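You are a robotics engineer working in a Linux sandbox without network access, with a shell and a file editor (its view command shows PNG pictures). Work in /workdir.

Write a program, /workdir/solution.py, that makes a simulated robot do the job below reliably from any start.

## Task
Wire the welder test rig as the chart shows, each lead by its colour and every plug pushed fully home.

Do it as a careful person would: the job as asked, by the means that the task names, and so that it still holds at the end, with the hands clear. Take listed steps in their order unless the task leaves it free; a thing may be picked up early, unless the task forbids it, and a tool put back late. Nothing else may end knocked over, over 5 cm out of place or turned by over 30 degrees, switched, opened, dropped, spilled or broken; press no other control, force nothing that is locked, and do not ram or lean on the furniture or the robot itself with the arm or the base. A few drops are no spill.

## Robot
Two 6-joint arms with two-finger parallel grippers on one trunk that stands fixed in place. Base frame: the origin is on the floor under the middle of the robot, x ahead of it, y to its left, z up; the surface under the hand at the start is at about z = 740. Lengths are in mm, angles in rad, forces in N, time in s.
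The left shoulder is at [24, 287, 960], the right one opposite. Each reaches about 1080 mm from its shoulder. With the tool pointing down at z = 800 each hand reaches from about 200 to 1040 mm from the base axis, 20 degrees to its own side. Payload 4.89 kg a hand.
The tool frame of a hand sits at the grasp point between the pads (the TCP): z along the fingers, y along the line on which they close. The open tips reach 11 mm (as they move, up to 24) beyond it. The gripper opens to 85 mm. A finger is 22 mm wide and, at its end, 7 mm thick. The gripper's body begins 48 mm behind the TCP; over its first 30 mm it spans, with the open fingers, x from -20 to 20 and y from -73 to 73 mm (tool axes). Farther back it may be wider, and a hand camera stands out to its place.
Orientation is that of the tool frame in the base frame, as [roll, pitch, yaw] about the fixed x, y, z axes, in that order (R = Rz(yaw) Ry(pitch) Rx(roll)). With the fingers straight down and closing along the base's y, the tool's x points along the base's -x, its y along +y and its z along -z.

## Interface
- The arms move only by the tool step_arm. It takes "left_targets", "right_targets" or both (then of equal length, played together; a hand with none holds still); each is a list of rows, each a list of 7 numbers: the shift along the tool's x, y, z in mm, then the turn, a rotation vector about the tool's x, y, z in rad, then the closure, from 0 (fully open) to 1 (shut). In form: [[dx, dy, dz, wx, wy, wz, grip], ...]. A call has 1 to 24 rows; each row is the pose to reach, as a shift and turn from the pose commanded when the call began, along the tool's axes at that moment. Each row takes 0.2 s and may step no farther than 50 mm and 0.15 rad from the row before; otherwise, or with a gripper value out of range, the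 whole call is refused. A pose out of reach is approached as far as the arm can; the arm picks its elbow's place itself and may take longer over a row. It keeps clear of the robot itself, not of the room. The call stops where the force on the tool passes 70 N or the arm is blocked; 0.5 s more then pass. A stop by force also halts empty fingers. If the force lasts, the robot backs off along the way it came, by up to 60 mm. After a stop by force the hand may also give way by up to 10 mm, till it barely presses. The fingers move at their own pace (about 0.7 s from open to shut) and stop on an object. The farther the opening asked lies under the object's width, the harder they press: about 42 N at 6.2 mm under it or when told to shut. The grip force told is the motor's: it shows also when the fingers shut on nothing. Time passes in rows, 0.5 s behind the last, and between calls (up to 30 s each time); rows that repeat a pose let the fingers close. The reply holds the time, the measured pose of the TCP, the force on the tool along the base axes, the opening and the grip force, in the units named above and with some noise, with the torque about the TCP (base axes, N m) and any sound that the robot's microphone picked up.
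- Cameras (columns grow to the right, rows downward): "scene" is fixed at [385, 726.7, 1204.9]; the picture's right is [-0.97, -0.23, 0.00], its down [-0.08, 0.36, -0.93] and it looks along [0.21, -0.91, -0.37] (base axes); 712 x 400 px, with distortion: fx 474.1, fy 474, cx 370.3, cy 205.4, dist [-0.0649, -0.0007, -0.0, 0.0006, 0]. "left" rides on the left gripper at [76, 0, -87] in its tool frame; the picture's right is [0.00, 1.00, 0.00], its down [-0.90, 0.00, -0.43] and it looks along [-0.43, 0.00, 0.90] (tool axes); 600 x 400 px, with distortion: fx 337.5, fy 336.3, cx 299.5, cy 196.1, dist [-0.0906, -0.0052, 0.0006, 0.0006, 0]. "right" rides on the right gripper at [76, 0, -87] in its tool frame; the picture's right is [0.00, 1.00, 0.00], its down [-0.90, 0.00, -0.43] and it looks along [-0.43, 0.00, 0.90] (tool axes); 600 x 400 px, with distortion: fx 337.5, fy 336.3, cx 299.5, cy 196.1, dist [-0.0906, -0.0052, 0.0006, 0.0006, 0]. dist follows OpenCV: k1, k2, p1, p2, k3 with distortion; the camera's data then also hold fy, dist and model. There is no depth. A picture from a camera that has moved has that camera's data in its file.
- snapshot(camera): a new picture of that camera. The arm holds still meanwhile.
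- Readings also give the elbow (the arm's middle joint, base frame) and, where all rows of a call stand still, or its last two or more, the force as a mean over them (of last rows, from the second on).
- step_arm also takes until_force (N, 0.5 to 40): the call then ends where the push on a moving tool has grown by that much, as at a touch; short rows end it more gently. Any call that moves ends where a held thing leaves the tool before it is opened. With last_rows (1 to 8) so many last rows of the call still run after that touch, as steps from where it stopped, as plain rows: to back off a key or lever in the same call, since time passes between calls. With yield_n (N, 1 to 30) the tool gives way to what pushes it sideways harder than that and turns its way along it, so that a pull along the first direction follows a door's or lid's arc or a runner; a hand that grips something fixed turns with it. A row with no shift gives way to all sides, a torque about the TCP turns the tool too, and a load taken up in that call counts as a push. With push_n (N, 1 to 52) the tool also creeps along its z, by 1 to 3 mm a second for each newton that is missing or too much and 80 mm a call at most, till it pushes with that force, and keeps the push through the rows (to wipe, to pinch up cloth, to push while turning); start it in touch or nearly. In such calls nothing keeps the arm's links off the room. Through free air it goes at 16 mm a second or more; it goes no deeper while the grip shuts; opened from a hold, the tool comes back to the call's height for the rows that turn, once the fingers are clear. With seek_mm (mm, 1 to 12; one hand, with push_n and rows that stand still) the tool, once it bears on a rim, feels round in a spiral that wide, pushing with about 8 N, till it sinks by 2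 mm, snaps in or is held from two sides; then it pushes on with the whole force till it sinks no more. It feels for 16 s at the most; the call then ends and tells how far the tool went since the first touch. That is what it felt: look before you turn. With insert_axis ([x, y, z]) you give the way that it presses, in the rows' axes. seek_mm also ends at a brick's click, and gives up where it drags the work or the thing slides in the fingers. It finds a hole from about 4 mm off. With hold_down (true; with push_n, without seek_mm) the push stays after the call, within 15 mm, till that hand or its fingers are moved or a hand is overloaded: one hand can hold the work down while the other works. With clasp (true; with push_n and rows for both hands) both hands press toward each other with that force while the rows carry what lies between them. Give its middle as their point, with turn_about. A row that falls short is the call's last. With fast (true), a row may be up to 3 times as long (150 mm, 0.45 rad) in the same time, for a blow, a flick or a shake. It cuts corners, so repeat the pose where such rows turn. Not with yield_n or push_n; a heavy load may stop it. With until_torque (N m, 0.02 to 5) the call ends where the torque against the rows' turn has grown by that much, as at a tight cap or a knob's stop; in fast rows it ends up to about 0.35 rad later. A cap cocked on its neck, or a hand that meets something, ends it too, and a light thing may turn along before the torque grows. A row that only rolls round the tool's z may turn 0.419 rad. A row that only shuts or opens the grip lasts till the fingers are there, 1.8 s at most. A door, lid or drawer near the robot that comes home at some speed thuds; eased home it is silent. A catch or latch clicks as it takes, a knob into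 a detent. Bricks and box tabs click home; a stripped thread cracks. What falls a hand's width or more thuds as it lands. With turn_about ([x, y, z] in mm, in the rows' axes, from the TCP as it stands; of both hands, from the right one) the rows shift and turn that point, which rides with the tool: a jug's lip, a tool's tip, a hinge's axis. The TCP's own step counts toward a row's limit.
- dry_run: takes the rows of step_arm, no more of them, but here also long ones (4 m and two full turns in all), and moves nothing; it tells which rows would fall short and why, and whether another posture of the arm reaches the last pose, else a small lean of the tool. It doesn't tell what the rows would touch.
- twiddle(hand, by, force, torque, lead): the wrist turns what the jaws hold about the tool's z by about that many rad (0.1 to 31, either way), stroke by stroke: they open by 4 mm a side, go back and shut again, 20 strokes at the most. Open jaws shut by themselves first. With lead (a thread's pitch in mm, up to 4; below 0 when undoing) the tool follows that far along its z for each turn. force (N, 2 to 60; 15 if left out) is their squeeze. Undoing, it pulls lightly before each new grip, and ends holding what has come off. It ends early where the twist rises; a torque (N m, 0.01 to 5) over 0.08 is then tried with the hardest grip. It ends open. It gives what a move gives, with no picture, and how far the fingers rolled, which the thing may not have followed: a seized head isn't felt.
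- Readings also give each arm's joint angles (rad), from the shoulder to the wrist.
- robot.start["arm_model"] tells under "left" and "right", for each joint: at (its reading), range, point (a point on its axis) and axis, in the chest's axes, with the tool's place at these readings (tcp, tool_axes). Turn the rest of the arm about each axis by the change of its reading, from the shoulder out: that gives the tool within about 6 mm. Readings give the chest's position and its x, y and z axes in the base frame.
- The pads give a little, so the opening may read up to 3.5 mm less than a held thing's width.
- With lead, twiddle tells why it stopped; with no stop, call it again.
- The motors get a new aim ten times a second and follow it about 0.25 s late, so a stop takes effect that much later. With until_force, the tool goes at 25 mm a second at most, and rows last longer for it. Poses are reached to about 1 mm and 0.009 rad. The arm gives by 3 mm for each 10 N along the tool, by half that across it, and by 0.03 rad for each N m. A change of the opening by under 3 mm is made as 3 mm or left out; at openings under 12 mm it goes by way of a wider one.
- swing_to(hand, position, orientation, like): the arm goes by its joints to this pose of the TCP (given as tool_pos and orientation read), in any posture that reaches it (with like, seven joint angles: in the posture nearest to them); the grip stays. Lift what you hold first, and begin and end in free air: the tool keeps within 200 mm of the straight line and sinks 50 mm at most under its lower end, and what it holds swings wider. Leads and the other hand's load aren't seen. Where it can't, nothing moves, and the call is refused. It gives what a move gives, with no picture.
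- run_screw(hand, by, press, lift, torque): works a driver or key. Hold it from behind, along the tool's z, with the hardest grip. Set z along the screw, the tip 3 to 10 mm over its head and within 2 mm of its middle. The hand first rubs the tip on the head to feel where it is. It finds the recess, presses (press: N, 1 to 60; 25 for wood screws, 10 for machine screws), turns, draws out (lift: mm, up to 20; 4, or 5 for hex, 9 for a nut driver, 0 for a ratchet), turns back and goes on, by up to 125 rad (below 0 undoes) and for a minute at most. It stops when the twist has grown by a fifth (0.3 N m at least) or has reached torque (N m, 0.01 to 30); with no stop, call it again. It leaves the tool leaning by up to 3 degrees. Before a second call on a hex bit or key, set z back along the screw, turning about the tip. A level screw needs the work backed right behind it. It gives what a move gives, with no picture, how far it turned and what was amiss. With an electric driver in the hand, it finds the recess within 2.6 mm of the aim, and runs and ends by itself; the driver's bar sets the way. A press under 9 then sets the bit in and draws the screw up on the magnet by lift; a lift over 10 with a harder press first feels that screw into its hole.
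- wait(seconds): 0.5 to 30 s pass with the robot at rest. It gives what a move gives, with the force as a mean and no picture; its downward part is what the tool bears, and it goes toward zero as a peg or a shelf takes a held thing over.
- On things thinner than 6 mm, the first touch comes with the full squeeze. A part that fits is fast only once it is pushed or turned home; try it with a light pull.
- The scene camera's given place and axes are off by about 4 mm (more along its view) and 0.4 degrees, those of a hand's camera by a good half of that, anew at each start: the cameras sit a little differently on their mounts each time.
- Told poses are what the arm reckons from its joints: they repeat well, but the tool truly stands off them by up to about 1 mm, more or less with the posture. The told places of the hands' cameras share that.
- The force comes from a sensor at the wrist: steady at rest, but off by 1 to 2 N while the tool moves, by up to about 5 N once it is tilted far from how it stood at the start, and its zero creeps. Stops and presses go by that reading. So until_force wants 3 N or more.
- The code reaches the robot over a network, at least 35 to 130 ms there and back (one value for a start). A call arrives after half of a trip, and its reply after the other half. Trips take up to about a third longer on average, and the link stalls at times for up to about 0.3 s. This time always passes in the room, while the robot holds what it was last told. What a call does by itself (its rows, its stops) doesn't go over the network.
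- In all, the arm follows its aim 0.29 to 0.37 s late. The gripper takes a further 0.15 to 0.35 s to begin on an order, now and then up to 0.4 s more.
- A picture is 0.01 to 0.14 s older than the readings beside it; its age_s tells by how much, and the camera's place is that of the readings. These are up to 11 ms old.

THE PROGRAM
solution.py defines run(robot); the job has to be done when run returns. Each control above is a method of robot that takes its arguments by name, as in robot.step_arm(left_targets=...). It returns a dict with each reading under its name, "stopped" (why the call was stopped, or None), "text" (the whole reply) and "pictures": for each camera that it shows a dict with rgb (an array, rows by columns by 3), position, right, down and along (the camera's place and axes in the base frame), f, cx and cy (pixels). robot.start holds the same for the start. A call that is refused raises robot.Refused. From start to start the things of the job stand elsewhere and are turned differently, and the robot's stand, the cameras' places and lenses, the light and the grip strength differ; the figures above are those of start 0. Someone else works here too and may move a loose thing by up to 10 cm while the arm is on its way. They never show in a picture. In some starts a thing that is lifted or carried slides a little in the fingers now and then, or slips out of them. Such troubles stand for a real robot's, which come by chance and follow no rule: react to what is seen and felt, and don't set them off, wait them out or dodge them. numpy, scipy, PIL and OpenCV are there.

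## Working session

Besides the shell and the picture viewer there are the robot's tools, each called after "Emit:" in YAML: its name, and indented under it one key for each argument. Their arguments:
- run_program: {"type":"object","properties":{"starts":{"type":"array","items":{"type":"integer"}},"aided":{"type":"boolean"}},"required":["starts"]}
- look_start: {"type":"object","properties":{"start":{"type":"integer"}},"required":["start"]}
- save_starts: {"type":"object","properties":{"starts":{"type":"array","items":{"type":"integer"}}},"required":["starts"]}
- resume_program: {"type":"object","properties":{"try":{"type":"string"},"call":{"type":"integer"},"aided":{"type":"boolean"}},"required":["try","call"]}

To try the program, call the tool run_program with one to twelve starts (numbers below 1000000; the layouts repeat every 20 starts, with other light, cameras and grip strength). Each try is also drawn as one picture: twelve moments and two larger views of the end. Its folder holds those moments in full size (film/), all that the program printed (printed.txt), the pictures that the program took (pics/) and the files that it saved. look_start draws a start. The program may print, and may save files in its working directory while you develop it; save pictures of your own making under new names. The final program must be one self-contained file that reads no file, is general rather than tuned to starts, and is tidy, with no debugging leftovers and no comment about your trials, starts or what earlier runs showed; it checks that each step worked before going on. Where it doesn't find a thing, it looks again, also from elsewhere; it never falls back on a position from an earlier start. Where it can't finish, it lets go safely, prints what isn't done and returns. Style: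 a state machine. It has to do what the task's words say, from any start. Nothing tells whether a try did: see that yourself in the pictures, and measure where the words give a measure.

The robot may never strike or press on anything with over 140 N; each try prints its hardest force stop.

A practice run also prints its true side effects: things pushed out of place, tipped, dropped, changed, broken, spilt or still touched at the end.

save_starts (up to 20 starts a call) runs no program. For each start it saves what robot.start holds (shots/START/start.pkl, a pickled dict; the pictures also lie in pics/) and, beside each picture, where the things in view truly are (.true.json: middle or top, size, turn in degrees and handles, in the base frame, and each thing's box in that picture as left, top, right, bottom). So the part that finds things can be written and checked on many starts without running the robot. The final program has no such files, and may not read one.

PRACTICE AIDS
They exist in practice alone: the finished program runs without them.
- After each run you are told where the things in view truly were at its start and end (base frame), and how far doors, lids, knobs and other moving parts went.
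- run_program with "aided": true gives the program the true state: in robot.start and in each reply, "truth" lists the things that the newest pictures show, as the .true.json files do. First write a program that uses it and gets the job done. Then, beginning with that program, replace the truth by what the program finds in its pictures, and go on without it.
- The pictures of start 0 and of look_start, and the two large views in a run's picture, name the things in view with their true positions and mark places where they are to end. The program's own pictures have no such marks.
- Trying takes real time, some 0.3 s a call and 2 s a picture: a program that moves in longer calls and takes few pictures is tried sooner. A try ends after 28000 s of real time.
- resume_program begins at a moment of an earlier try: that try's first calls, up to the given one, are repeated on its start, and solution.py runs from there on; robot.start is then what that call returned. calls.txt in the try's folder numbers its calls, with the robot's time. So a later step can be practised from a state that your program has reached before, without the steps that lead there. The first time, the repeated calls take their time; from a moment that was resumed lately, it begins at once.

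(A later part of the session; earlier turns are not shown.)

```bash
cd /workdir; sed -n 521,1050p solution.py
```

```text
MOST_ROWS = 24  # in a call
MOST_TURN = 0.13  # in a row
FULL_OPENING = 85.0
FINGER_TIP = 23.6  # beyond the TCP, at the small openings used on plugs and cables
# Cuts through a finger: distance from its tip, half its width, its thickness.
FINGER = ((0.0, 11.0, 7.5), (12.0, 11.0, 9.0), (18.0, 11.5, 13.0), (37.0, 14.0, 21.0),
          (48.0, 19.0, 33.0), (70.0, 20.0, 44.0))
FINGER_SLOT = 42.0  # how far from the tips the fingers leave room between them
# Balls that enclose the camera and the wrist: middle in the tool frame, radius.
HAND_BALLS = np.array([(80.0, 0, -95, 25), (0, 0, -95, 42), (0, 0, -140, 45), (0, 0, -190, 50),
                       (0, 0, -250, 70)])
WRIST_BACK = 242.0  # from the TCP to where the last two joints' axes meet
EASY_REACH = 865.0  # of that point from the arm's first joint, with room left to lift the hand


def tool_axes(yaw, tilt):
    """Fingers down, their tips leaning ahead by tilt toward the heading yaw."""
    return np.column_stack([-direction(yaw, tilt), direction(yaw + np.pi / 2),
                            direction(yaw, tilt - np.pi / 2)])


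def finger_corners(width):
    """The corners of both fingers' cuts in the tool frame: finger, cut, corner, xyz."""
    tip = FINGER_TIP - 13.0 * max(width - 15.0, 0.0) ** 2 / 70.0 ** 2
    return np.array([[[(x, side * y, tip - back) for x in (-half, half)
                       for y in (width / 2, width / 2 + thick)]
                      for back, half, thick in FINGER] for side in (1, -1)])


def box_gap(*beyond):
    """The distance to a box, from how far a point lies beyond its sides along each axis."""
    beyond = np.array(np.broadcast_arrays(*beyond))
    return np.linalg.norm(np.maximum(beyond, 0), axis=0) + np.minimum(beyond.max(axis=0), 0)


def rig_gap(rig, position, axes, opening):
    """How far a hand in this pose keeps from the rig."""
    corners = finger_corners(opening)
    corners = np.concatenate([corners, (corners[:, 1:] + corners[:, :-1]) / 2], axis=1)
    balls = np.vstack([np.pad(corners.reshape(-1, 3), ((0, 0), (0, 1))), HAND_BALLS])
    x, y, z = rig.local(position + balls[:, :3] @ axes.T).T
    return min(np.min(box_gap(near - x, np.maximum(right - y, y - left), z - top) - balls[:, 3])
               for near, right, left, top in RIG_BLOCKS)


def ball_gaps(balls, position, axes, opening, closed):
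    """How far each ball (x, y, z, radius) keeps from a hand that closes in this pose."""
    local = (balls[:, :3] - position) @ axes
    across, aside, back = np.abs(local[:, 0]), np.abs(local[:, 1]), FINGER_TIP - local[:, 2]
    cuts, halves, thicknesses = np.array(FINGER).T
    outside = aside - opening / 2 - np.interp(back, cuts, thicknesses)
    between = np.minimum(closed / 2 - aside, FINGER_SLOT - back)
    fingers = box_gap(across - np.interp(back, cuts, halves), np.maximum(outside, between), -back)
    camera = np.linalg.norm(local - HAND_BALLS[0, :3], axis=1) - HAND_BALLS[0, 3]
    return np.minimum(fingers, camera) - balls[:, 3]


class Hand:
    """One arm with its gripper and camera."""

    def __init__(self, robot, name):
        self.robot, self.name = robot, name
        self.side = 1.0 if name == "left" else -1.0
        self.reply = robot.start
        self.aim, self.aim_axes = self.position, self.axes  # the commanded pose
        self.opening = FULL_OPENING  # the commanded opening
        self.shoulder = np.add(robot.start["chest position"],
                               robot.start["arm_model"][name]["point"][0])
        self.camera = (robot.start["pictures"][name]["position"] - self.position) @ self.axes
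        self.mount = np.zeros(6)  # the correction to the camera's told place
        self.rig, self.sockets = None, None  # as this hand measures them
        self.heard = ""

    def reading(self, name):
        return np.array(self.reply[f"{self.name}_{name}"], float)

    @property
    def position(self):
        return self.reading("tool_pos")

    @property
    def axes(self):
        return Rotation.from_euler("xyz", self.reading("orientation")).as_matrix()

    @property
    def force(self):
        return self.reading("contact_force")

    @property
    def width(self):
        return float(self.reading("gripper_width"))

    def row(self, position, axes):
        """The shift and turn from the commanded pose to this one."""
        turn = Rotation.from_matrix(self.aim_axes.T @ axes).as_rotvec()
        return np.concatenate([(position - self.aim) @ self.aim_axes, turn])

    def step(self, rows, **options):
        """Play rows from the commanded pose. Returns whether they ran to their end."""
        closure = max(1.0 - self.opening / FULL_OPENING, 0.0)
        options[f"{self.name}_targets"] = [[*map(float, row), closure] for row in rows]
        self.reply = self.robot.step_arm(**options)
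        self.heard += "".join(line for line in self.reply["text"].splitlines()
                              if line.startswith("heard"))
        self.aim = self.aim + self.aim_axes @ rows[-1][:3]
        self.aim_axes = self.aim_axes @ Rotation.from_rotvec(rows[-1][3:]).as_matrix()
        give = 7.0 + 0.35 * np.linalg.norm(self.force)
        if self.reply["stopped"] or np.linalg.norm(self.position - self.aim) > give:
            self.reckon()
            return False
        return True

    def move(self, position, axes=None, opening=None, stride=40.0, settle=0, **options):
        """Go straight to a pose. Returns whether nothing stopped the hand."""
        axes = self.aim_axes if axes is None else axes
        self.opening = self.opening if opening is None else opening
        while True:
            whole = self.row(position, axes)
            shift, turn = np.linalg.norm(whole.reshape(2, 3), axis=1)
            count = int(max(shift / stride, turn / MOST_TURN)) + 1
            rows = [whole * (k + 1) / count for k in range(count)] + [whole] * settle
            if not self.step(rows[:MOST_ROWS], **options):
                return False
            if len(rows) <= MOST_ROWS:
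                return True

    def tow(self, position, axes):
        """Go to a pose with a lead in tow. Returns False if the lead holds the hand back."""
        for _ in range(3):
            if self.move(position, axes, stride=10.0, until_force=8.0):
                return True
            if np.linalg.norm(self.force) > 9.0:
                break
        return False

    def reckon(self):
        """Count further steps from the measured pose. The hand must stand still and free."""
        self.aim, self.aim_axes = self.position, self.axes

    def grip(self, opening):
        self.move(self.aim, opening=opening, settle=4)

    def back_out(self, distance):
        """Draw the empty hand back along its fingers, and out of a cable that it has hooked."""
        gently = dict(stride=10.0, until_force=7.0)
        for sway in (0.0, 1.2, -1.2, 0.0, 2.2, -2.2):
            if self.move(self.aim - distance * self.aim_axes[:, 2], **gently):
                return True
            pull = self.force
            self.move(self.aim + 30.0 * unit(pull), **gently)
            self.move(self.aim + 35.0 * direction(heading_of(pull) + sway), **gently)
            distance = max(TABLE_Z + 170.0 - self.aim[2], 30.0)
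        return False

    def travel(self, position, axes, opening):
        """Take the empty hand to a pose, over the rig and its plugs where they are in the way."""
        start, start_axes, turn = self.aim, self.aim_axes, self.row(position, axes)[3:]

        def free(rise):
            for share in np.linspace(0.1, 0.9, 9):
                place = start + share * (position - start) + rise * UP
                turned = start_axes @ Rotation.from_rotvec(share * turn).as_matrix()
                if (rig_gap(self.rig, place, turned, max(opening, self.opening)) < 10.0
                        or place[2] < TABLE_Z + SOCKET_HEIGHT + FINGER_TIP + 15.0):
                    return False
            return True

        rise = next(filter(free, (0.0, 30.0, 60.0)), 100.0)
        went = not rise or (self.move(start + rise * UP)
                            and self.move(position + rise * UP, axes, opening))
        went = went and self.move(position, axes, opening, settle=1)
        if went:
            self.reckon()
        elif np.linalg.norm(self.force) > 10.0:
            self.back_out(40.0)
        return went

    def park(self):
        spot = np.array([450.0, self.side * 480.0, 1080.0])
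        if np.linalg.norm(self.position - spot) > 20.0:
            self.travel(spot, tool_axes(0.0, 0.0), FULL_OPENING)

    def look(self):
        """A new picture, with the part that the fingers hide marked."""
        picture = self.robot.snapshot(camera=self.name)["pictures"][self.name]
        view = View(picture, self.position + self.axes @ self.camera, self.mount)
        corners = view.project(self.position + finger_corners(self.width) @ self.axes.T)
        for finger in corners:
            for cuts in zip(finger, finger[1:]):
                hull = cv2.convexHull(np.concatenate(cuts).round().astype(np.int32))
                cv2.fillConvexPoly(view.hidden, hull, 1.0)
        if self.rig:
            table = grid(np.arange(-280.0, -5.0, 6.0), np.arange(-400.0, 380.0, 6.0))
            view.balance(self.rig.at(table[..., 0], table[..., 1]))
        return view

    def look_from(self, x, y, z, yaw, tilt):
        """A picture with the camera at this place of the rig's frame."""
        axes = tool_axes(self.rig.heading + yaw, tilt)
        self.travel(self.rig.at(x, y, z) - axes @ self.camera, axes, FULL_OPENING)
        return self.look()

    def look_at(self, target, yaw, tilt):
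        """A picture of the target from as near as the rig allows, leaning more if it is far."""
        for lean, distance in itertools.product(np.arange(tilt, 0.7, 0.1), range(180, 400, 10)):
            axes = tool_axes(self.rig.heading + yaw, lean)
            position = target - axes @ (self.camera + distance * unit(np.array([-0.3, 0.0, 1.0])))
            stretch = np.linalg.norm(position - WRIST_BACK * axes[:, 2] - self.shoulder)
            if (stretch < EASY_REACH and position[2] > TABLE_Z + 90.0
                    and rig_gap(self.rig, position, axes, FULL_OPENING) > 15.0):
                break
        self.travel(position, axes, FULL_OPENING)
        return self.look()

    def look_around(self, target):
        """Pictures of the target from above and from both sides."""
        return [self.look_at(target, yaw, tilt)
                for yaw, tilt in ((0.0, -0.3), (0.65, 0.2), (-0.65, 0.2))]


# ---------------------------------------------------------------- planning

NO_BALLS = np.zeros((0, 4))
NO_WAY = 8.0  # the cost from which on a plug is pulled free rather than grasped where it lies
CABLE_STEP = 4.0  # between the points of a cable's path
CABLE_LEVELS = (2.0, 9.0, 13.0, 17.0, 21.0, 25.0, 29.0, 33.0, 37.0, 41.0)


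@dataclass
class Clutter:
    """What lies around a grasp, as balls: rows of x, y, z and radius."""
    seated: np.ndarray
    loose: np.ndarray
    cables: np.ndarray
    caution: float = 1.0  # how much it counts to touch a cable


@dataclass
class Grasp:
    """A pose of the hand, the opening with which it comes there, and how risky that is."""
    position: np.ndarray
    axes: np.ndarray
    opening: float
    cost: float


def as_balls(points, radii):
    return np.column_stack([points, np.broadcast_to(radii, len(points))])


def plug_balls(plugs):
    along = np.array([-25.0, -19, -12, -6, 0, 6, 11, 20, 26])
    radii = [3.0, 4.5] + [PLUG_RADIUS] * 5 + [2.0] * 2
    return np.vstack([NO_BALLS] + [as_balls(plug.point(along), radii) for plug in plugs])


def cable_balls(views, rig, plug, levels, middle, reach):
    """The places around the middle at which all views agree on a cable, but for the plug itself."""
    spots = grid(*[np.arange(-reach, reach + 1, 2.0)] * 2) + rig.local(middle)[:2]
    points = np.concatenate([rig.at(spots[..., 0], spots[..., 1], level) for level in levels])
    along = (points - plug.centre) @ plug.axis
    seen = np.array([view.sees(points) for view in views])
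    behind_plug = []
    for view in views:
        sight = unit(points - view.position)
        across = np.sum((points - plug.centre) * unit(np.cross(sight, plug.axis)), axis=-1)
        behind_plug.append((np.abs(across) < PLUG_RADIUS + 1.0) & (np.abs(along + 2.0) < 21.0)
                           & (points[..., 2] < plug.centre[2]))
    own_body = ((np.abs(plug.frame.local(points)[..., 1]) < PLUG_RADIUS + 3.0)
                & (np.abs(along + 2.0) < 30.0))
    found = np.zeros(points.shape[:-1], bool)
    for colour in COLOURS:
        shown = np.array([view.shows(colour, points) > 0.5 for view in views])
        agreed = (np.all(shown | ~seen | behind_plug, axis=0)
                  & (shown.sum(axis=0) >= min(len(views), 2)))
        found |= agreed & ~own_body if colour == plug.colour else agreed
    return as_balls(points[found & (rig.local(points)[..., 0] < -4.0)], CABLE_WIDTH / 2)


def hanging_balls(rig, socket, partner):
    """Where the cable from a socket will hang, up to halfway to its partner's socket."""
    span = SOCKETS[partner] - SOCKETS[socket]
    share = np.linspace(0.0, 0.5, 50)
    bulge = 0.5 * np.sqrt(max(CABLE_LENGTH ** 2 - 1.3 * span ** 2, 1e4))
    out = PLUG_FACE + PLUG_TAIL + bulge * np.sin(np.pi * share) ** 0.8
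    height = np.interp(share, (0.0, 0.06, 0.4), (SOCKET_HEIGHT, SOCKET_HEIGHT - 4.0, 2.0))
    aside = SOCKETS[socket] + span * (0.35 * share + 0.65 * np.sin(np.pi * share / 2) ** 2)
    return as_balls(rig.at(-out, aside, height), CABLE_WIDTH / 2)


def within_arch(rig, sockets, point):
    """How surely a point lies between the rig and the lead that joins these sockets."""
    halves = hanging_balls(rig, *sockets), hanging_balls(rig, *sockets[::-1])
    arch = rig.local(np.vstack(halves)[:, :3])
    x, y, _ = rig.local(point)
    sides = [SOCKETS[socket] for socket in sockets]
    order = np.argsort(arch[:, 1])
    depth = min(y - min(sides), max(sides) - y, x - np.interp(y, arch[order, 1], arch[order, 0]))
    return ramp(depth, -15.0, 15.0)


def finger_drop(tilt):
    """How far below the TCP the lowest corner of a finger is."""
    return FINGER_TIP * np.cos(tilt) + FINGER[0][1] * abs(np.sin(tilt))


def crowding(rig, clutter, grasp, closed):
    """The cost of what the hand would come near or touch in this grasp."""
    def gaps(balls, closed):
        return ball_gaps(balls, grasp.position, grasp.axes, grasp.opening, closed)

    to_seated = gaps(clutter.seated, closed).min(initial=9.0)
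    to_loose = gaps(clutter.loose, closed).min(initial=9.0)
    cost = (np.interp(to_seated, (0.0, 1.5, 6.0), (NO_WAY, 2.5, 0.0))
            + np.interp(to_loose, (-2.5, 0.0, 3.0), (NO_WAY, 2.0, 0.0)))
    if cost < NO_WAY:
        low = clutter.cables[:, 2] < rig.origin[2] + CABLE_WIDTH
        beside = ramp(gaps(clutter.cables[low] - [0, 0, 0, 0.5], closed), 0.5, -0.5)
        above = ramp(gaps(clutter.cables[~low], -20.0), 1.0, -1.0)
        cost += clutter.caution * (min(0.3 * beside.sum(), 5.0) + 0.3 * above.sum())
    if cost < NO_WAY:
        cost += np.interp(rig_gap(rig, grasp.position, grasp.axes, grasp.opening),
                          (2.0, 3.0, 7.0), (NO_WAY, 2.0, 0.0))
    return cost


def plug_grasps(plug, rig):
    """Ways to take the plug by its barrel with the fingertips off the table, best first."""
    half, floor = FINGER[0][1], max(rig.origin[2], plug.centre[2] - 10.0)
    barrel = np.outer(np.arange(-PLUG_FACE, PLUG_FACE, 0.5), direction(0.0, plug.pitch))
    jaws = ((28.0, 0.0), (23.0, 0.0), (19.0, 0.0), (24.0, 2.5), (24.0, -2.5))
    found = []
    for lean, rise, setback in itertools.product((0.18, 0.26, 0.38, 0.5, 0.6), (1.0, 4.8),
                                                 (3.5, 7.0, 11.0, 15.0)):
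        tilt = lean + plug.pitch
        height = floor + rise + finger_drop(tilt) - plug.centre[2]
        ahead = PLUG_FACE - setback - FINGER_TIP * np.sin(tilt) - half * np.cos(tilt)
        on_pad = (barrel - [ahead, 0.0, height]) @ tool_axes(0.0, tilt)
        held = 0.5 * np.sum((np.abs(on_pad[:, 0]) < half) & (on_pad[:, 2] < FINGER_TIP - 0.3))
        weak = np.interp(held, (7.0, 10.0, 15.0, 21.0), (NO_WAY, 3.5, 1.0, 0.0))
        for turn, (opening, aside) in itertools.product((0.0, 0.2, -0.2), jaws):
            play = opening / 2 - PLUG_RADIUS - abs(aside) - half * abs(np.sin(turn))
            cost = (weak + np.interp(play, (1.0, 2.0, 6.5), (NO_WAY, 1.0, 0.0)) + 4.0 * abs(turn)
                    + 0.1 * abs(aside) + 2.0 * abs(lean - 0.26) + 0.1 * (rise - 1.0))
            if cost < NO_WAY:
                position = Frame(plug.centre, plug.yaw + turn).at(ahead, aside, height)
                found.append(Grasp(position, tool_axes(plug.yaw + turn, tilt), opening, cost))
    return sorted(found, key=lambda grasp: grasp.cost)


def cable_grasps(path, evidence, under, rig):
    """Ways to take a lying cable: best where it is well seen, near its plug but beyond under."""
    found = []
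    for k in range(4, len(path) - 2):
        along = rig.local(path[k - 2]) - rig.local(path[k + 2])
        yaw = rig.heading + wrap(2 * heading_of(along)) / 2
        for tilt, opening in itertools.product((0.0, 0.2), (20.0, 13.0)):
            axes = tool_axes(yaw, tilt)
            corner = path[k] + (0.5 - CABLE_WIDTH / 2) * UP
            position = corner - axes @ [25.0 * tilt, 0.0, FINGER_TIP] + 1.2 * tilt * UP
            cost = (0.06 * k + 2.0 * (k < under) + 2.0 * ramp(evidence[k], 0.8, 0.3)
                    + 8.0 * tilt + 0.1 * (20.0 - opening))
            found.append(Grasp(position, axes, opening, cost))
    return sorted(found, key=lambda grasp: grasp.cost)


def best_grasp(candidates, rig, clutter, closed=2 * PLUG_RADIUS):
    """The candidate of least cost among this clutter. Its cost is NO_WAY if none will do."""
    best = Grasp(None, None, 0.0, NO_WAY)
    for grasp in candidates:
        if grasp.cost >= best.cost:
            break
        cost = grasp.cost + crowding(rig, clutter, grasp, closed)
        if cost < best.cost:
            best = replace(grasp, cost=cost)
    return best


def harm_if_first(harm):
    """For each move, the least harm in all if it comes first.

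    harm[i, j] is what move j adds to the cost of move i if it is made before it.
    """
    @functools.cache
    def total(first, later):
        return (sum(harm[other, first] for other in later)
                + min((total(other, later - {other}) for other in later), default=0.0))

    moves = frozenset(range(len(harm)))
    return [total(first, moves - {first}) for first in sorted(moves)]


def cable_evidence(views, colour, points, doubt=0.0):
    """How surely the views show a lead at the points. Where it may be hidden, doubt counts."""
    def shown(view):
        hidden = np.maximum(view.covered(colour, points), ~view.sees(points))
        return np.maximum(view.shows(colour, points), doubt * hidden)

    return np.mean([shown(view) for view in views], axis=0)


def trace_cable(views, rig, plug):
    """Points along the plug's cable on the table, from the plug on and also under other leads.

    Many paths grow side by side, so that one which bridges a hidden stretch can win in the end.
    """
    bends = np.linspace(-0.3, 0.3, 7)
    paths, yaws, scores = plug.point(-PLUG_TAIL)[None, None], np.array([plug.yaw + np.pi]), 0.0
    for _ in range(50):
        yaws = yaws[:, None] + bends
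        ways = np.stack([np.cos(yaws), np.sin(yaws), np.zeros_like(yaws)], axis=-1)
        ahead = paths[:, -1, None] + CABLE_STEP * ways
        ahead[..., 2] = np.maximum(ahead[..., 2] - 0.8, rig.origin[2] + CABLE_WIDTH / 2)
        seen = [cable_evidence(views, plug.colour, ahead + aside * np.cross(UP, ways), 0.4)
                for aside in (-1.5, 0.0, 1.5)]
        scores = (np.reshape(scores, (-1, 1)) + np.mean(seen, axis=0) - 2.0 * bends ** 2).ravel()
        ahead, yaws, order = ahead.reshape(-1, 3), yaws.ravel(), np.argsort(-scores)
        cells = np.round(np.column_stack([ahead[order, :2] / 1.5, yaws[order] / 0.2]))
        kept = order[np.sort(np.unique(cells, axis=0, return_index=True)[1])[:400]]
        paths = np.concatenate([paths[kept // len(bends)], ahead[kept, None]], axis=1)
        yaws, scores = yaws[kept], scores[kept]
    lying = cable_evidence(views, plug.colour, paths[0]) > 0.6
    return paths[0, :np.flatnonzero(lying).max(initial=0) + 1]


def guess_free_end(view, rig, colour, anchor):
    """Where a lead's unseen plug may be, by following the lead away from its anchor, or None."""
    def plug_at(tail, yaw):
        return Plug(colour, tail + PLUG_TAIL * direction(yaw), yaw)

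    spots = grid(np.arange(TABLE_EDGE + 40.0, -40.0), np.arange(-500.0, 450.0))
    table = rig.at(spots[..., 0], spots[..., 1], CABLE_WIDTH / 2)
    mask = view.shows(colour, table)
    share = cv2.blur(mask, (45, 45))
    points = table[(mask > 0.7) & (share > 0.05) & (share < 0.3)
                   & (np.linalg.norm(table - anchor, axis=-1) < CABLE_LENGTH)]
    if not len(points):
        return None
    bend = points[0]
    to_anchor = rig.heading + np.copysign(np.pi / 2, (anchor - bend) @ rig.axes[:, 1])
    path = trace_cable([view], rig, plug_at(bend, to_anchor))[:-10]
    return plug_at(path[-1], heading_of(path[-1] - path[-3])) if len(path) > 3 else None


def best_pull(plug, path, anchor, least, rig, clutter):
    """The shift of a grip at the path's end after which the plug will be easiest to take.

    The anchor is the cable's other end. The shift should be at least as long as least.
    """
    grip, away = path[-1], unit(path[-1] - path[-3])
    turns = (0.0, 0.7, -0.7, 1.4, -1.4) if rig.local(grip)[0] < -160.0 else (0.0, 0.7, -0.7)
    pulls = []
    for turn, steps in itertools.product(turns, (10, 15, 20, 25, 32, 40)):
        way, length = -direction(rig.heading + turn), steps * CABLE_STEP
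        track = np.vstack([plug.point(np.arange(1.0, -24.0, -CABLE_STEP)), path,
                           grip + np.outer(CABLE_STEP * np.arange(1, 50), way)])
        centre, tail = track[steps], track[steps + 10]
        pulled = Plug(plug.colour, np.append(centre[:2], rig.origin[2] + PLUG_RADIUS),
                      heading_of(centre - tail))
        end = grip + length * way
        overhang = TABLE_EDGE + 20.0 - rig.local(end)[0]
        taut = np.linalg.norm(end - anchor) + CABLE_STEP * len(path) - CABLE_LENGTH
        cost = (best_grasp(plug_grasps(pulled, rig), rig, clutter).cost + 0.02 * length
                + 0.1 * max(least - length, 0.0) - 1.5 * way @ away
                + 0.2 * max(overhang, 0.0) + 0.2 * max(taut, 0.0))
        pulls.append((cost, length * way))
    return min(pulls, key=lambda pull: pull[0])[1]


# ---------------------------------------------------------------- the job

CARRY_HEIGHT = 64.0  # of a carried plug over the table, clear of the seated ones
HOVER = 22.0  # between pin and socket while aiming
HOME_WITHIN = 2.0  # how far off home a seated plug may seem to stand
PUSH_LIMIT = 52.0
RETRY_COST = 0.45 * NO_WAY  # of each attempt that has left a plug where it lies
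MOST_TRIES = 10  # at a plug in one place
MOST_REGRIPS = 4  # of each plug
MOST_SEARCHES = 8
MOST_STATES = 500


class State(Enum):
    FIND_RIG = auto()
    CALIBRATE = auto()
    READ_CHART = auto()
    SURVEY = auto()
    SEARCH = auto()
    CHOOSE = auto()
    INSPECT = auto()
    PULL_FREE = auto()
    GRASP = auto()
    CARRY = auto()
    AIM = auto()
    ENTER = auto()
    PUSH = auto()
    RELEASE = auto()
    REGRIP = auto()
    PUT_DOWN = auto()
    VERIFY = auto()
    FINISH = auto()


@dataclass
class Move:
    """A plug and the socket that it is to go into."""
    plug: Plug
    socket: str
    cost: float = 0.0  # of getting hold of the plug
    harm: float = 0.0  # to the other moves if this one comes first
    grasp: Grasp = None  # known once the plug has been inspected


def times_among(plug, plugs):
    """How often this plug, lying where it does, is among the plugs."""
    return sum(other.colour == plug.colour and np.linalg.norm(other.centre - plug.centre) < 10.0
               for other in plugs)


class Job:
    """The state machine. Each state is the method of its name and returns the next state."""

    def __init__(self, robot):
        self.robot = robot
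        self.left, self.right = self.hands = Hand(robot, "left"), Hand(robot, "right")
        self.chart = {}  # the colour of each socket's plug
        self.filled = set()  # the sockets that hold their plug
        self.regrips = dict.fromkeys(SOCKETS, 0)
        self.not_home = set()  # filled sockets whose plug won't go further in
```

```bash
cd /workdir; sed -n 1051,1574p solution.py; grep -h -v -E "^A (red|blue|white|yellow|green) plug is in|^Chart|^The rig is wired" runs/016_*/printed.txt runs/017_*/printed.txt
```

```text
        self.moves = []
        self.failures = []  # the plugs, as they lay, at which an attempt came to nothing
        self.pulls = []  # the plugs, as they lay, that were to be pulled free
        self.snagged = set()  # the colours of leads that caught on another while carried
        self.searches = 0
        self.hand, self.move = self.left, None  # the hand at work and its move
        self.held = None  # the plug between its fingers, in the tool frame
        self.trail = []  # the poses through which that plug was carried
        self.mouth = None  # where that plug's pin is to enter
        self.rest = None  # the force on the hand before the pin touches

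    def run(self):
        state = State.FIND_RIG
        for _ in range(MOST_STATES):
            if state is State.FINISH:
                break
            try:
                state = getattr(self, state.name.lower())()
            except self.robot.Refused as refusal:
                print("The robot refused a call:", refusal)
                break
        self.finish()

    # ------------------------------------------------------------ helpers

    def take_hand(self, *places):
        """Work with the hand on the side of these places, and park the other."""
        self.hand = self.left if np.mean(places, axis=0)[1] > 0 else self.right
        (self.right if self.hand is self.left else self.left).park()

    def sockets_for(self, colour):
        return [socket for socket in SOCKETS if self.chart[socket] == colour]

    def empty_sockets(self):
        return [socket for socket in SOCKETS if socket not in self.filled]

    def partner(self, socket):
        return next(other for other in self.sockets_for(self.chart[socket]) if other != socket)

    def home(self, socket):
        """A plug as it stands when it is home in the socket."""
        heading = self.hand.rig.heading
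        centre = self.hand.sockets[socket] - PLUG_FACE * direction(heading)
        return Plug(self.chart[socket], centre, heading)

    def other_end(self, move):
        """The plug at the other end of a move's lead, loose or seated."""
        socket = self.partner(move.socket)
        loose = (other.plug for other in self.moves if other.socket == socket)
        return next(loose, self.home(socket))

    def clutter(self, move, cables):
        """What is in the way of a move. Cables count less once pulls have left the plug lying."""
        return Clutter(plug_balls(map(self.home, self.filled)),
                       plug_balls(other.plug for other in self.moves if other is not move),
                       cables, 1.0 / max(times_among(move.plug, self.pulls), 1) ** 2)

    def give_up_attempt(self):
        """Let go, take the hand out from among the cables and look afresh."""
        self.failures.append(self.move.plug)
        self.let_go(100.0)
        return State.SURVEY

    def let_go(self, distance):
        """Open the fingers, wide where there is room, so no cable stays wedged, and draw back."""
        hand, self.held = self.hand, None
        if hand.rig.local(hand.position)[0] < -95.0:
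            hand.grip(45.0)
        elif hand.opening < 10.0:
            hand.grip(hand.width + 8.0)
        hand.back_out(distance)

    def holding(self):
        return 2 * PLUG_RADIUS - 2.0 < self.hand.width < 2 * PLUG_RADIUS + 1.0

    def in_hand(self):
        return self.held.moved(self.hand.position, self.hand.axes)

    def note_hold(self, plug):
        """Keep where the plug is in the closed fingers, which centre and align it."""
        held = plug.moved(-self.hand.position @ self.hand.axes, self.hand.axes.T)
        self.held = replace(held, centre=held.centre * [1, 0, 1], yaw=np.pi)

    def pose_for(self, tip):
        """The hand's pose that puts the held plug's tip at a place, level and square to the rig."""
        axes = tool_axes(self.hand.rig.heading, np.clip(self.held.pitch, 0.15, 0.65))
        return tip - axes @ self.held.point(PLUG_TIP), axes

    def depth(self):
        """How far the held plug's pin is in its socket."""
        return (self.in_hand().point(PLUG_TIP) - self.mouth) @ direction(self.hand.rig.heading)

    def descend(self, grasp):
        """Lower the open fingers into the grasp, or onto a cable that lies under them."""
        hand, down = self.hand, grasp.axes[:, 2]
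        rest = hand.force
        if not hand.move(grasp.position - 7.0 * down, grasp.axes, stride=5.0, until_force=6.0):
            return False
        if np.linalg.norm(hand.force - rest) < 2.0:
            hand.reckon()
        for short in (3.0, 0.0):
            hand.move(grasp.position - short * down, grasp.axes, stride=2.5)
            if (hand.force - rest)[2] > 3.5:
                hand.move(hand.position - 0.6 * down)
                break
        return hand.position[2] - grasp.position[2] < 5.5

    def standoff(self, socket, view):
        """How far the plug in this socket stands off from home, or None if none shows."""
        home = self.home(socket)
        starts = [replace(home, centre=home.point(-out)) for out in (0.0, 5.0, 10.0)]
        plug = max((fit_plug([view], home, IN_SOCKET, start, front=False) for start in starts),
                   key=lambda fit: fit.support)
        return (home.centre - plug.centre) @ home.axis if plug.support > 0.5 else None

    def check_socket(self, socket, view, tolerance):
        """Note what the socket holds. Returns the state that puts it right, or None."""
        home, standoff = self.home(socket), self.standoff(socket, view)
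        for yaw, tilt in ((0.0, 0.0), (0.5 * self.hand.side, 0.25)):
            if standoff is None or standoff > tolerance:
                standoff = self.standoff(socket, self.hand.look_at(home.centre, yaw, tilt))
        if standoff is None:
            self.filled.discard(socket)
            return State.SURVEY
        self.filled.add(socket)
        self.not_home.discard(socket)
        if standoff > tolerance and self.regrips[socket] < MOST_REGRIPS:
            self.move = Move(replace(home, centre=home.point(-standoff)), socket)
            return State.REGRIP
        if standoff > HOME_WITHIN:
            self.not_home.add(socket)
        return None

    # ------------------------------------------------------------ getting to know the rig

    def find_rig(self):
        """Look ahead with both hands till the row of sockets shows."""
        for x, y, z, tilt in ((480, 240, 1000, 0.55), (420, 300, 1060, 0.6), (540, 200, 1040, 0.4)):
            for hand in (self.right, self.left):
                hand.move(np.array([x, hand.side * y - 40.0, z]), tool_axes(0.0, tilt), settle=1)
            rig = find_rig([hand.look() for hand in self.hands])
            if rig:
                self.left.rig = self.right.rig = rig
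                return State.CALIBRATE
        print("The rig was not found.")
        return State.FINISH

    def calibrate(self):
        """Measure the sockets with each hand, and with them where its camera really sits."""
        for hand, other, middle in ((self.right, self.left, -150), (self.left, self.right, 130)):
            other.park()
            views = []
            for shift in (0, 25, -25):
                views += [hand.look_from(x + shift, middle + y + shift, z, yaw, tilt)
                          for x, y, z, yaw, tilt in (
                              (-230, 0, 210, 0.0, 0.5), (-190, 110, 160, -0.6, 0.5),
                              (-215, 0, 100, 0.0, 0.85), (-190, -110, 160, 0.6, 0.5),
                              (-160, 0, 175, 0.0, 0.1))]
                measured = measure_sockets(views, hand.rig)
                if measured:
                    hand.mount, hand.rig, hand.sockets = measured
                    break
            else:
                print("The sockets could not be measured.")
                return State.FINISH
        return State.READ_CHART

    def read_chart(self):
        """Read the chart from one place after the other till two readings agree."""
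        readings = []
        for x, y, z, tilt in ((-160, 0, 290, 1.13), (-120, 30, 270, 1.13), (-200, 40, 310, 1.13),
                              (-140, -40, 300, 1.05), (-100, 0, 320, 1.0), (-180, 80, 260, 1.2)):
            reading = read_chart(self.left.look_from(x, y, z, 0.0, tilt), self.left.rig)
            if reading and reading in readings:
                self.chart = reading
                print("Chart:", ", ".join(map(" ".join, reading.items())))
                return State.SURVEY
            readings.append(reading)
        print("The chart could not be read.")
        return State.FINISH

    # ------------------------------------------------------------ choosing a plug

    def survey(self):
        """Find the loose plugs, looking from more places as long as some are missing."""
        empty = self.empty_sockets()
        if not empty:
            return State.VERIFY
        colours = [colour for colour in COLOURS if colour in map(self.chart.get, empty)]
        views, plugs = [], []
        for x, y, z, yaw, tilt in ((-185, 180, 330, 0.0, -0.1), (-270, 150, 200, 0.0, 0.25),
                                   (-290, 300, 330, 0.0, -0.25), (-230, 220, 190, -0.6, 0.25)):
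            for hand in sorted(self.hands, key=lambda hand: hand is not self.hand):
                views.append(hand.look_from(x, hand.side * y - 15, z, hand.side * yaw, tilt))
                plugs = distinct(plugs + find_plugs(views[-1], hand.rig, colours))
            self.moves = [move for colour in colours for move in self.assign(plugs, colour)]
            if len(self.moves) == len(empty):
                break
        if not self.moves:
            return State.SEARCH
        self.weigh_moves(views)
        return State.CHOOSE

    def search(self):
        """Look for a missing plug in its socket, or else draw its lead out to bring it to light."""
        self.searches += 1
        if self.searches > MOST_SEARCHES:
            print("No further plug was found.")
            return State.FINISH
        empty = self.empty_sockets()
        socket = empty[self.searches % len(empty)]
        plug, other = self.home(socket), self.home(self.partner(socket))
        self.take_hand(plug.centre, other.centre)
        hand, rig = self.hand, self.hand.rig
        remedy = self.check_socket(socket, hand.look_at(plug.centre, 0.0, 0.1), HOME_WITHIN)
        if remedy is not State.SURVEY:
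            return remedy or State.SURVEY
        middle = rig.local((plug.centre + other.centre) / 2)[1]
        view = hand.look_from(-200.0, middle, 330.0, 0.0, -0.15)
        guess = guess_free_end(view, rig, plug.colour, other.centre)
        if guess is None:
            return State.SURVEY
        self.move = Move(guess, socket)
        return State.PULL_FREE

    def assign(self, plugs, colour):
        """Give the plugs of a lead their sockets: the left one the left, so the lead won't loop."""
        def aside(plug):
            return self.hand.rig.local(plug.centre)[1]

        sockets = [socket for socket in self.empty_sockets() if self.chart[socket] == colour]
        found = [plug for plug in plugs if plug.colour == colour][:len(sockets)]
        if len(found) == 1:
            sockets.sort(key=lambda socket: abs(SOCKETS[socket] - aside(found[0])))
        return map(Move, sorted(found, key=aside, reverse=True), sockets)

    def weigh_moves(self, views):
        """Estimate how hard each plug is to take, and how each move would hinder the others."""
        rig, harm = self.hand.rig, np.zeros((len(self.moves),) * 2)
        for i, move in enumerate(self.moves):
            plug, candidates = move.plug, plug_grasps(move.plug, rig)
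            view = max(views, key=lambda view: unit(view.position - plug.centre)[2]
                       * view.sees(plug.point(np.array([-25.0, 20.0]))).all())
            cables = cable_balls([view], rig, plug, CABLE_LEVELS[:1], plug.centre, 36.0)
            move.cost = best_grasp(candidates, rig, self.clutter(move, cables)).cost
            for j, first in enumerate(self.moves):
                if first.plug.colour != plug.colour:
                    harm[i, j] = self.harm_by_other_lead(move, first, candidates)
                elif first is not move:
                    harm[i, j] = self.harm_by_other_end(move, first)
        for move, total in zip(self.moves, harm_if_first(harm)):
            move.harm = total + (0.0 if self.partner(move.socket) in self.filled else 1.0)

    def harm_by_other_lead(self, move, first, candidates):
        """What it costs a move if the first one hangs a lead over it or seats a plug above it."""
        rig, plug, seated = self.hand.rig, move.plug, self.home(first.socket)
        hanging = hanging_balls(rig, first.socket, self.partner(first.socket))
        distance = np.linalg.norm(hanging[:, :2] - plug.centre[:2], axis=1).min()
        here, there, other = (
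            within_arch(rig, self.sockets_for(seated.colour), end.point(-PLUG_TAIL))
            for end in (plug, self.home(move.socket), self.other_end(move)))
        hooked = abs(here - there) * abs(here - other)
        harm = 0.4 * NO_WAY * (ramp(distance, 45.0, 15.0) + hooked)
        if np.linalg.norm(seated.centre - plug.centre) < 100.0:
            after, before = (best_grasp(candidates, rig, Clutter(balls, NO_BALLS, NO_BALLS))
                             for balls in (plug_balls([seated]), NO_BALLS))
            harm += after.cost - before.cost
        return harm

    def harm_by_other_end(self, move, first):
        """What it costs a move if the first one draws their common lead across it or far away."""
        tail = move.plug.frame.local(self.home(first.socket).point(-40.0))
        clearance = tail[1] * np.sign(SOCKETS[first.socket] - SOCKETS[move.socket])
        return (2.0 * NO_WAY * ramp(clearance, 70.0, 10.0)
                + 2.0 * ramp(np.linalg.norm(tail), 200.0, 320.0))

    def choose(self):
        """Go on with the move that promises the least trouble."""
        def trouble(move):
            tries = times_among(move.plug, self.failures + self.pulls)
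            return move.harm + move.cost + RETRY_COST * tries

        move = self.move = min(self.moves, key=trouble)
        failures, pulls = times_among(move.plug, self.failures), times_among(move.plug, self.pulls)
        if failures + pulls >= MOST_TRIES:
            print("No plug can be taken any more.")
            return State.FINISH
        self.take_hand(move.plug.centre, self.hand.sockets[move.socket])
        if move.grasp is None:
            return State.INSPECT
        cost = move.cost + RETRY_COST * failures * (failures > pulls)
        if cost >= NO_WAY or move.plug.colour in self.snagged:
            return State.PULL_FREE
        return State.GRASP

    def inspect(self):
        """Measure the chosen plug and the cables around it from close by, and plan its grasp."""
        move, rig = self.move, self.hand.rig
        views = self.hand.look_around(move.plug.centre)
        plug = locate_plug(views, rig, move.plug)
        if plug is None:
            self.failures.append(move.plug)
            return State.PULL_FREE if times_among(move.plug, self.failures) > 2 else State.SURVEY
        cables = cable_balls(views, rig, plug, CABLE_LEVELS, plug.centre, 56.0)
        move.plug = plug
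        move.grasp = best_grasp(plug_grasps(plug, rig), rig, self.clutter(move, cables))
        move.cost = move.grasp.cost - 1.0 * (move.grasp.cost < NO_WAY)
        return State.CHOOSE

    # ------------------------------------------------------------ getting hold of it

    def pull_free(self):
        """Draw a plug that can't be taken where it lies into the open by its cable."""
        hand, rig, plug = self.hand, self.hand.rig, self.move.plug
        middle = plug.point(-80.0)
        views = hand.look_around(middle)
        path = trace_cable(views, rig, plug)
        cables = cable_balls(views, rig, plug, CABLE_LEVELS, middle, 130.0)
        own = np.linalg.norm((cables[:, None, :3] - path) * [1, 1, 0.5], axis=2).min(axis=1) < 6.0
        clutter = self.clutter(self.move, cables[~own])
        under = np.flatnonzero(views[0].covered(plug.colour, path) > 0.9).max(initial=0)
        candidates = cable_grasps(path, cable_evidence(views, plug.colour, path), under, rig)
        grasp = best_grasp(candidates, rig, clutter, CABLE_WIDTH)
        least = CABLE_STEP * under + 60.0 if plug.colour in self.snagged else 0.0
        self.snagged.discard(plug.colour)
        self.pulls.append(plug)
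        if grasp.cost >= NO_WAY or not hand.travel(grasp.position - 90.0 * grasp.axes[:, 2],
                                                   grasp.axes, grasp.opening):
            return State.SURVEY
        if self.descend(grasp):
            hand.grip(0.0)
            if 1.0 < hand.width < 1.5 * CABLE_WIDTH:
                path = path[:np.argmin(np.linalg.norm(path - grasp.position, axis=1)) + 1]
                anchor = self.other_end(self.move).point(-PLUG_TAIL)
                pull = best_pull(plug, path, anchor, least, rig, clutter)
                hand.move(hand.aim + 6.0 * UP, stride=6.0)
                hand.move(hand.aim + pull, stride=5.0, until_force=5.0)
        self.let_go(100.0)
        return State.SURVEY

    def grasp(self):
        """See that the plug still lies there, and take it by its barrel."""
        hand, plug, grasp = self.hand, self.move.plug, self.move.grasp
        if not hand.travel(grasp.position - 70.0 * grasp.axes[:, 2], grasp.axes, grasp.opening):
            return self.give_up_attempt()
        seen = fit_plug([hand.look()], plug, LYING)
        if seen.support < 0.3 or np.linalg.norm(seen.centre - plug.centre) > 3.5:
            self.failures.append(plug)
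            return State.SURVEY
        if not self.descend(grasp):
            return self.give_up_attempt()
        hand.grip(0.0)
        cable_caught = hand.width > 2 * PLUG_RADIUS + 1.0
        if cable_caught and hand.position[2] + 3.5 < plug.centre[2] + FINGER_TIP:
            hand.grip(max(grasp.opening, hand.width + 4.0))
            hand.move(hand.aim - 3.5 * grasp.axes[:, 2])
            hand.grip(0.0)
        if not self.holding():
            return self.give_up_attempt()
        self.note_hold(plug)
        return State.CARRY

    # ------------------------------------------------------------ plugging it in

    def carry(self):
        """Draw the plug back from under what is near, lift it and bring it before its socket."""
        hand, rig, plug = self.hand, self.hand.rig, self.in_hand()
        x, _, z = rig.local(plug.centre)
        near_rig = x > -80.0
        back = (-80.0 - x) * rig.axes[:, 0] if near_rig else np.zeros(3)
        if plug.axis @ rig.axes[:, 0] > -0.3:
            back -= (8.0 if near_rig else 18.0) * plug.axis
        start, mouth = hand.aim, hand.sockets[self.move.socket]
        over = mouth + (CARRY_HEIGHT - SOCKET_HEIGHT) * UP
        hand.move(start + 4.0 * UP, stride=4.0)
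        self.trail = []
        for pose in ((start + back + 12.0 * UP, hand.aim_axes),
                     (start + back + (CARRY_HEIGHT - z) * UP, hand.aim_axes),
                     self.pose_for(over - 50.0 * rig.axes[:, 0]),
                     self.pose_for(over - 30.0 * rig.axes[:, 0]),
                     self.pose_for(mouth - HOVER * rig.axes[:, 0])):
            went = hand.tow(*pose)
            if not self.holding():
                print(f"A {plug.colour} plug slipped out of the fingers.")
                return self.give_up_attempt()
            if not went:
                self.snagged.add(plug.colour)
                return State.PUT_DOWN
            self.trail.append(pose)
        return State.AIM

    def aim(self):
        """See the socket and how the plug now sits in the fingers, in one picture."""
        hand, rig, expected = self.hand, self.hand.rig, self.in_hand()
        view = hand.look()
        plug = fit_plug([view], expected, AS_GRASPED)
        starts = [replace(expected, centre=expected.frame.at(ahead, 0.0, up), pitch=pitch)
                  for ahead, up, pitch in itertools.product((-5, 0, 5), (-3, 0), (-0.3, 0.0, 0.3))]
        slipped = max((fit_plug([view], start, SLIPPED) for start in starts),
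                      key=lambda fit: fit.support)
        if slipped.support > max(plug.support + 0.2, 0.85):
            plug = slipped
        if plug.support < 0.4:
            return State.PUT_DOWN
        aside = (plug.point(PLUG_TIP) - expected.point(PLUG_TIP)) @ rig.axes[:, 1]
        self.note_hold(plug)
        if not 0.05 < self.held.pitch < 0.75:
            return State.PUT_DOWN
        self.mouth = hand.sockets[self.move.socket]
        seen = find_socket(view, self.mouth, rig.heading, 4.0)
        if seen is not None and np.linalg.norm(seen - self.mouth) < 2.5:
            self.mouth = seen - 0.5 * aside * rig.axes[:, 1]
        return State.ENTER

    def enter(self):
        """Feel the pin into the socket, trying the places around the aim in turn."""
        hand, axes = self.hand, self.hand.rig.axes
        for aside, up in ((0, 0), (0, 2.5), (0, -2.5), (0, 5), (0, -5), (2.5, 0), (-2.5, 0)):
            mouth = self.mouth + axes @ [0.0, aside, up]
            before = self.pose_for(mouth - 5.0 * axes[:, 0])
            hand.move(*before, stride=8.0, settle=1)
            hand.reckon()
            self.rest, touched = hand.force, np.inf
            for ahead in np.arange(0.0, 13.0, 2.0):
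                hand.move(*self.pose_for(mouth + ahead * axes[:, 0]), stride=3.0)
                push, depth = (self.rest - hand.force) @ axes[:, 0], self.depth()
                if push > 2.5:
                    touched = min(touched, depth)
                if push > 9.0 or depth > 7.0:
                    break
            if not self.holding():
                return self.give_up_attempt()
            if depth > 7.0 or depth > max(3.0, touched + 1.5):
                return State.PUSH
            hand.move(*before, stride=8.0)
        return State.PUT_DOWN

    def push(self):
        """Push till the plug has snapped in and bears on the socket, giving way sideways."""
        hand, inward = self.hand, self.hand.rig.axes[:, 0]
        hand.heard, since_snap, width = "", 0, hand.width
        for _ in range(24):
            force = hand.force - self.rest
            push = -force @ inward
            since_snap += "snap" in hand.heard
            sliding = hand.width < width - 1.0 or self.depth() > PLUG_TIP - PLUG_FACE + 4.0
            if (since_snap > 2 or push > PUSH_LIMIT or (sliding and not since_snap)
                    or rig_gap(hand.rig, hand.position, hand.axes, hand.width) < -0.5):
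                break
            hand.move(hand.aim + 1.8 * inward + 0.08 * (force + push * inward))
        hand.move(hand.aim + 0.3 * ((hand.force - self.rest) @ inward) * inward, stride=3.0)
        return State.RELEASE

    def release(self):
        """Let go and see whether the plug is home, more strictly if it wasn't heard to snap."""
        hand, socket = self.hand, self.move.socket
        self.let_go(55.0)
        snapped = "snap" in hand.heard and "pop" not in hand.heard
        remedy = self.check_socket(socket, hand.look(), HOME_WITHIN if snapped else 0.7)
        if remedy is State.SURVEY:
            self.failures.append(self.move.plug)
        elif remedy is None:
            print(f"A {self.chart[socket]} plug is in {socket}.")
            self.failures, self.pulls = [], []
        return remedy or State.SURVEY

    def regrip(self):
        """Take a plug that stands off in its socket anew: by its barrel and its tail in turn."""
        hand, plug, socket = self.hand, self.move.plug, self.move.socket
        self.regrips[socket] += 1
        by_barrel = self.regrips[socket] % 2
        along, tilt, opening = (-4.0, 0.26, 24.0) if by_barrel else (-30.5, 0.1, 20.0)
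        axes = tool_axes(plug.yaw, tilt)
        grasp = Grasp(plug.point(along) - 15.0 * axes[:, 2], axes, opening, 0.0)
        there = hand.travel(grasp.position - 55.0 * axes[:, 2], axes, opening)
        self.rest, self.mouth, hand.heard = hand.force, hand.sockets[socket], ""
        if there and self.descend(grasp):
            hand.grip(0.0)
        if not 1.2 * CABLE_WIDTH < hand.width < 2 * PLUG_RADIUS + 1.0:
            return State.RELEASE
        self.note_hold(plug)
        return State.PUSH

    def put_down(self):
        """Take the held plug back the way it came and lay it on the table."""
        hand = self.hand
        hand.move(hand.aim + 2.0 * hand.force, stride=5.0, until_force=7.0)
        while self.trail and hand.tow(*self.trail.pop()):
            pass
        height = hand.aim[2] - finger_drop(np.arccos(-hand.aim_axes[2, 2])) - hand.rig.origin[2]
        hand.move(hand.aim - (height - 4.0) * UP, stride=4.0, until_force=5.0)
        return self.give_up_attempt()

    # ------------------------------------------------------------ the end

    def verify(self):
        """Look at every plug once more, since later work may have pulled at it."""
        sockets = list(SOCKETS)
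        for group in (sockets[:2], sockets[2:4], sockets[4:7], sockets[7:]):
            middle = np.mean([self.home(socket).centre for socket in group], axis=0)
            self.take_hand(middle)
            view = self.hand.look_at(middle, 0.0, 0.1)
            for socket in group:
                remedy = self.check_socket(socket, view, HOME_WITHIN)
                if remedy:
                    return remedy
        return State.FINISH

    def finish(self):
        """Lay down what is held, take the hands away and report."""
        if self.held:
            self.put_down()
        for hand in self.hands:
            if hand.rig:
                hand.park()
        undone = [socket for socket in SOCKETS if socket not in self.filled - self.not_home]
        if undone:
            print("Not done: no plug is home in", ", ".join(undone))
        else:
            print("The rig is wired as the chart shows.")


def run(robot):
    Job(robot).run()
A blue plug slipped out of the fingers.
A yellow plug slipped out of the fingers.
```

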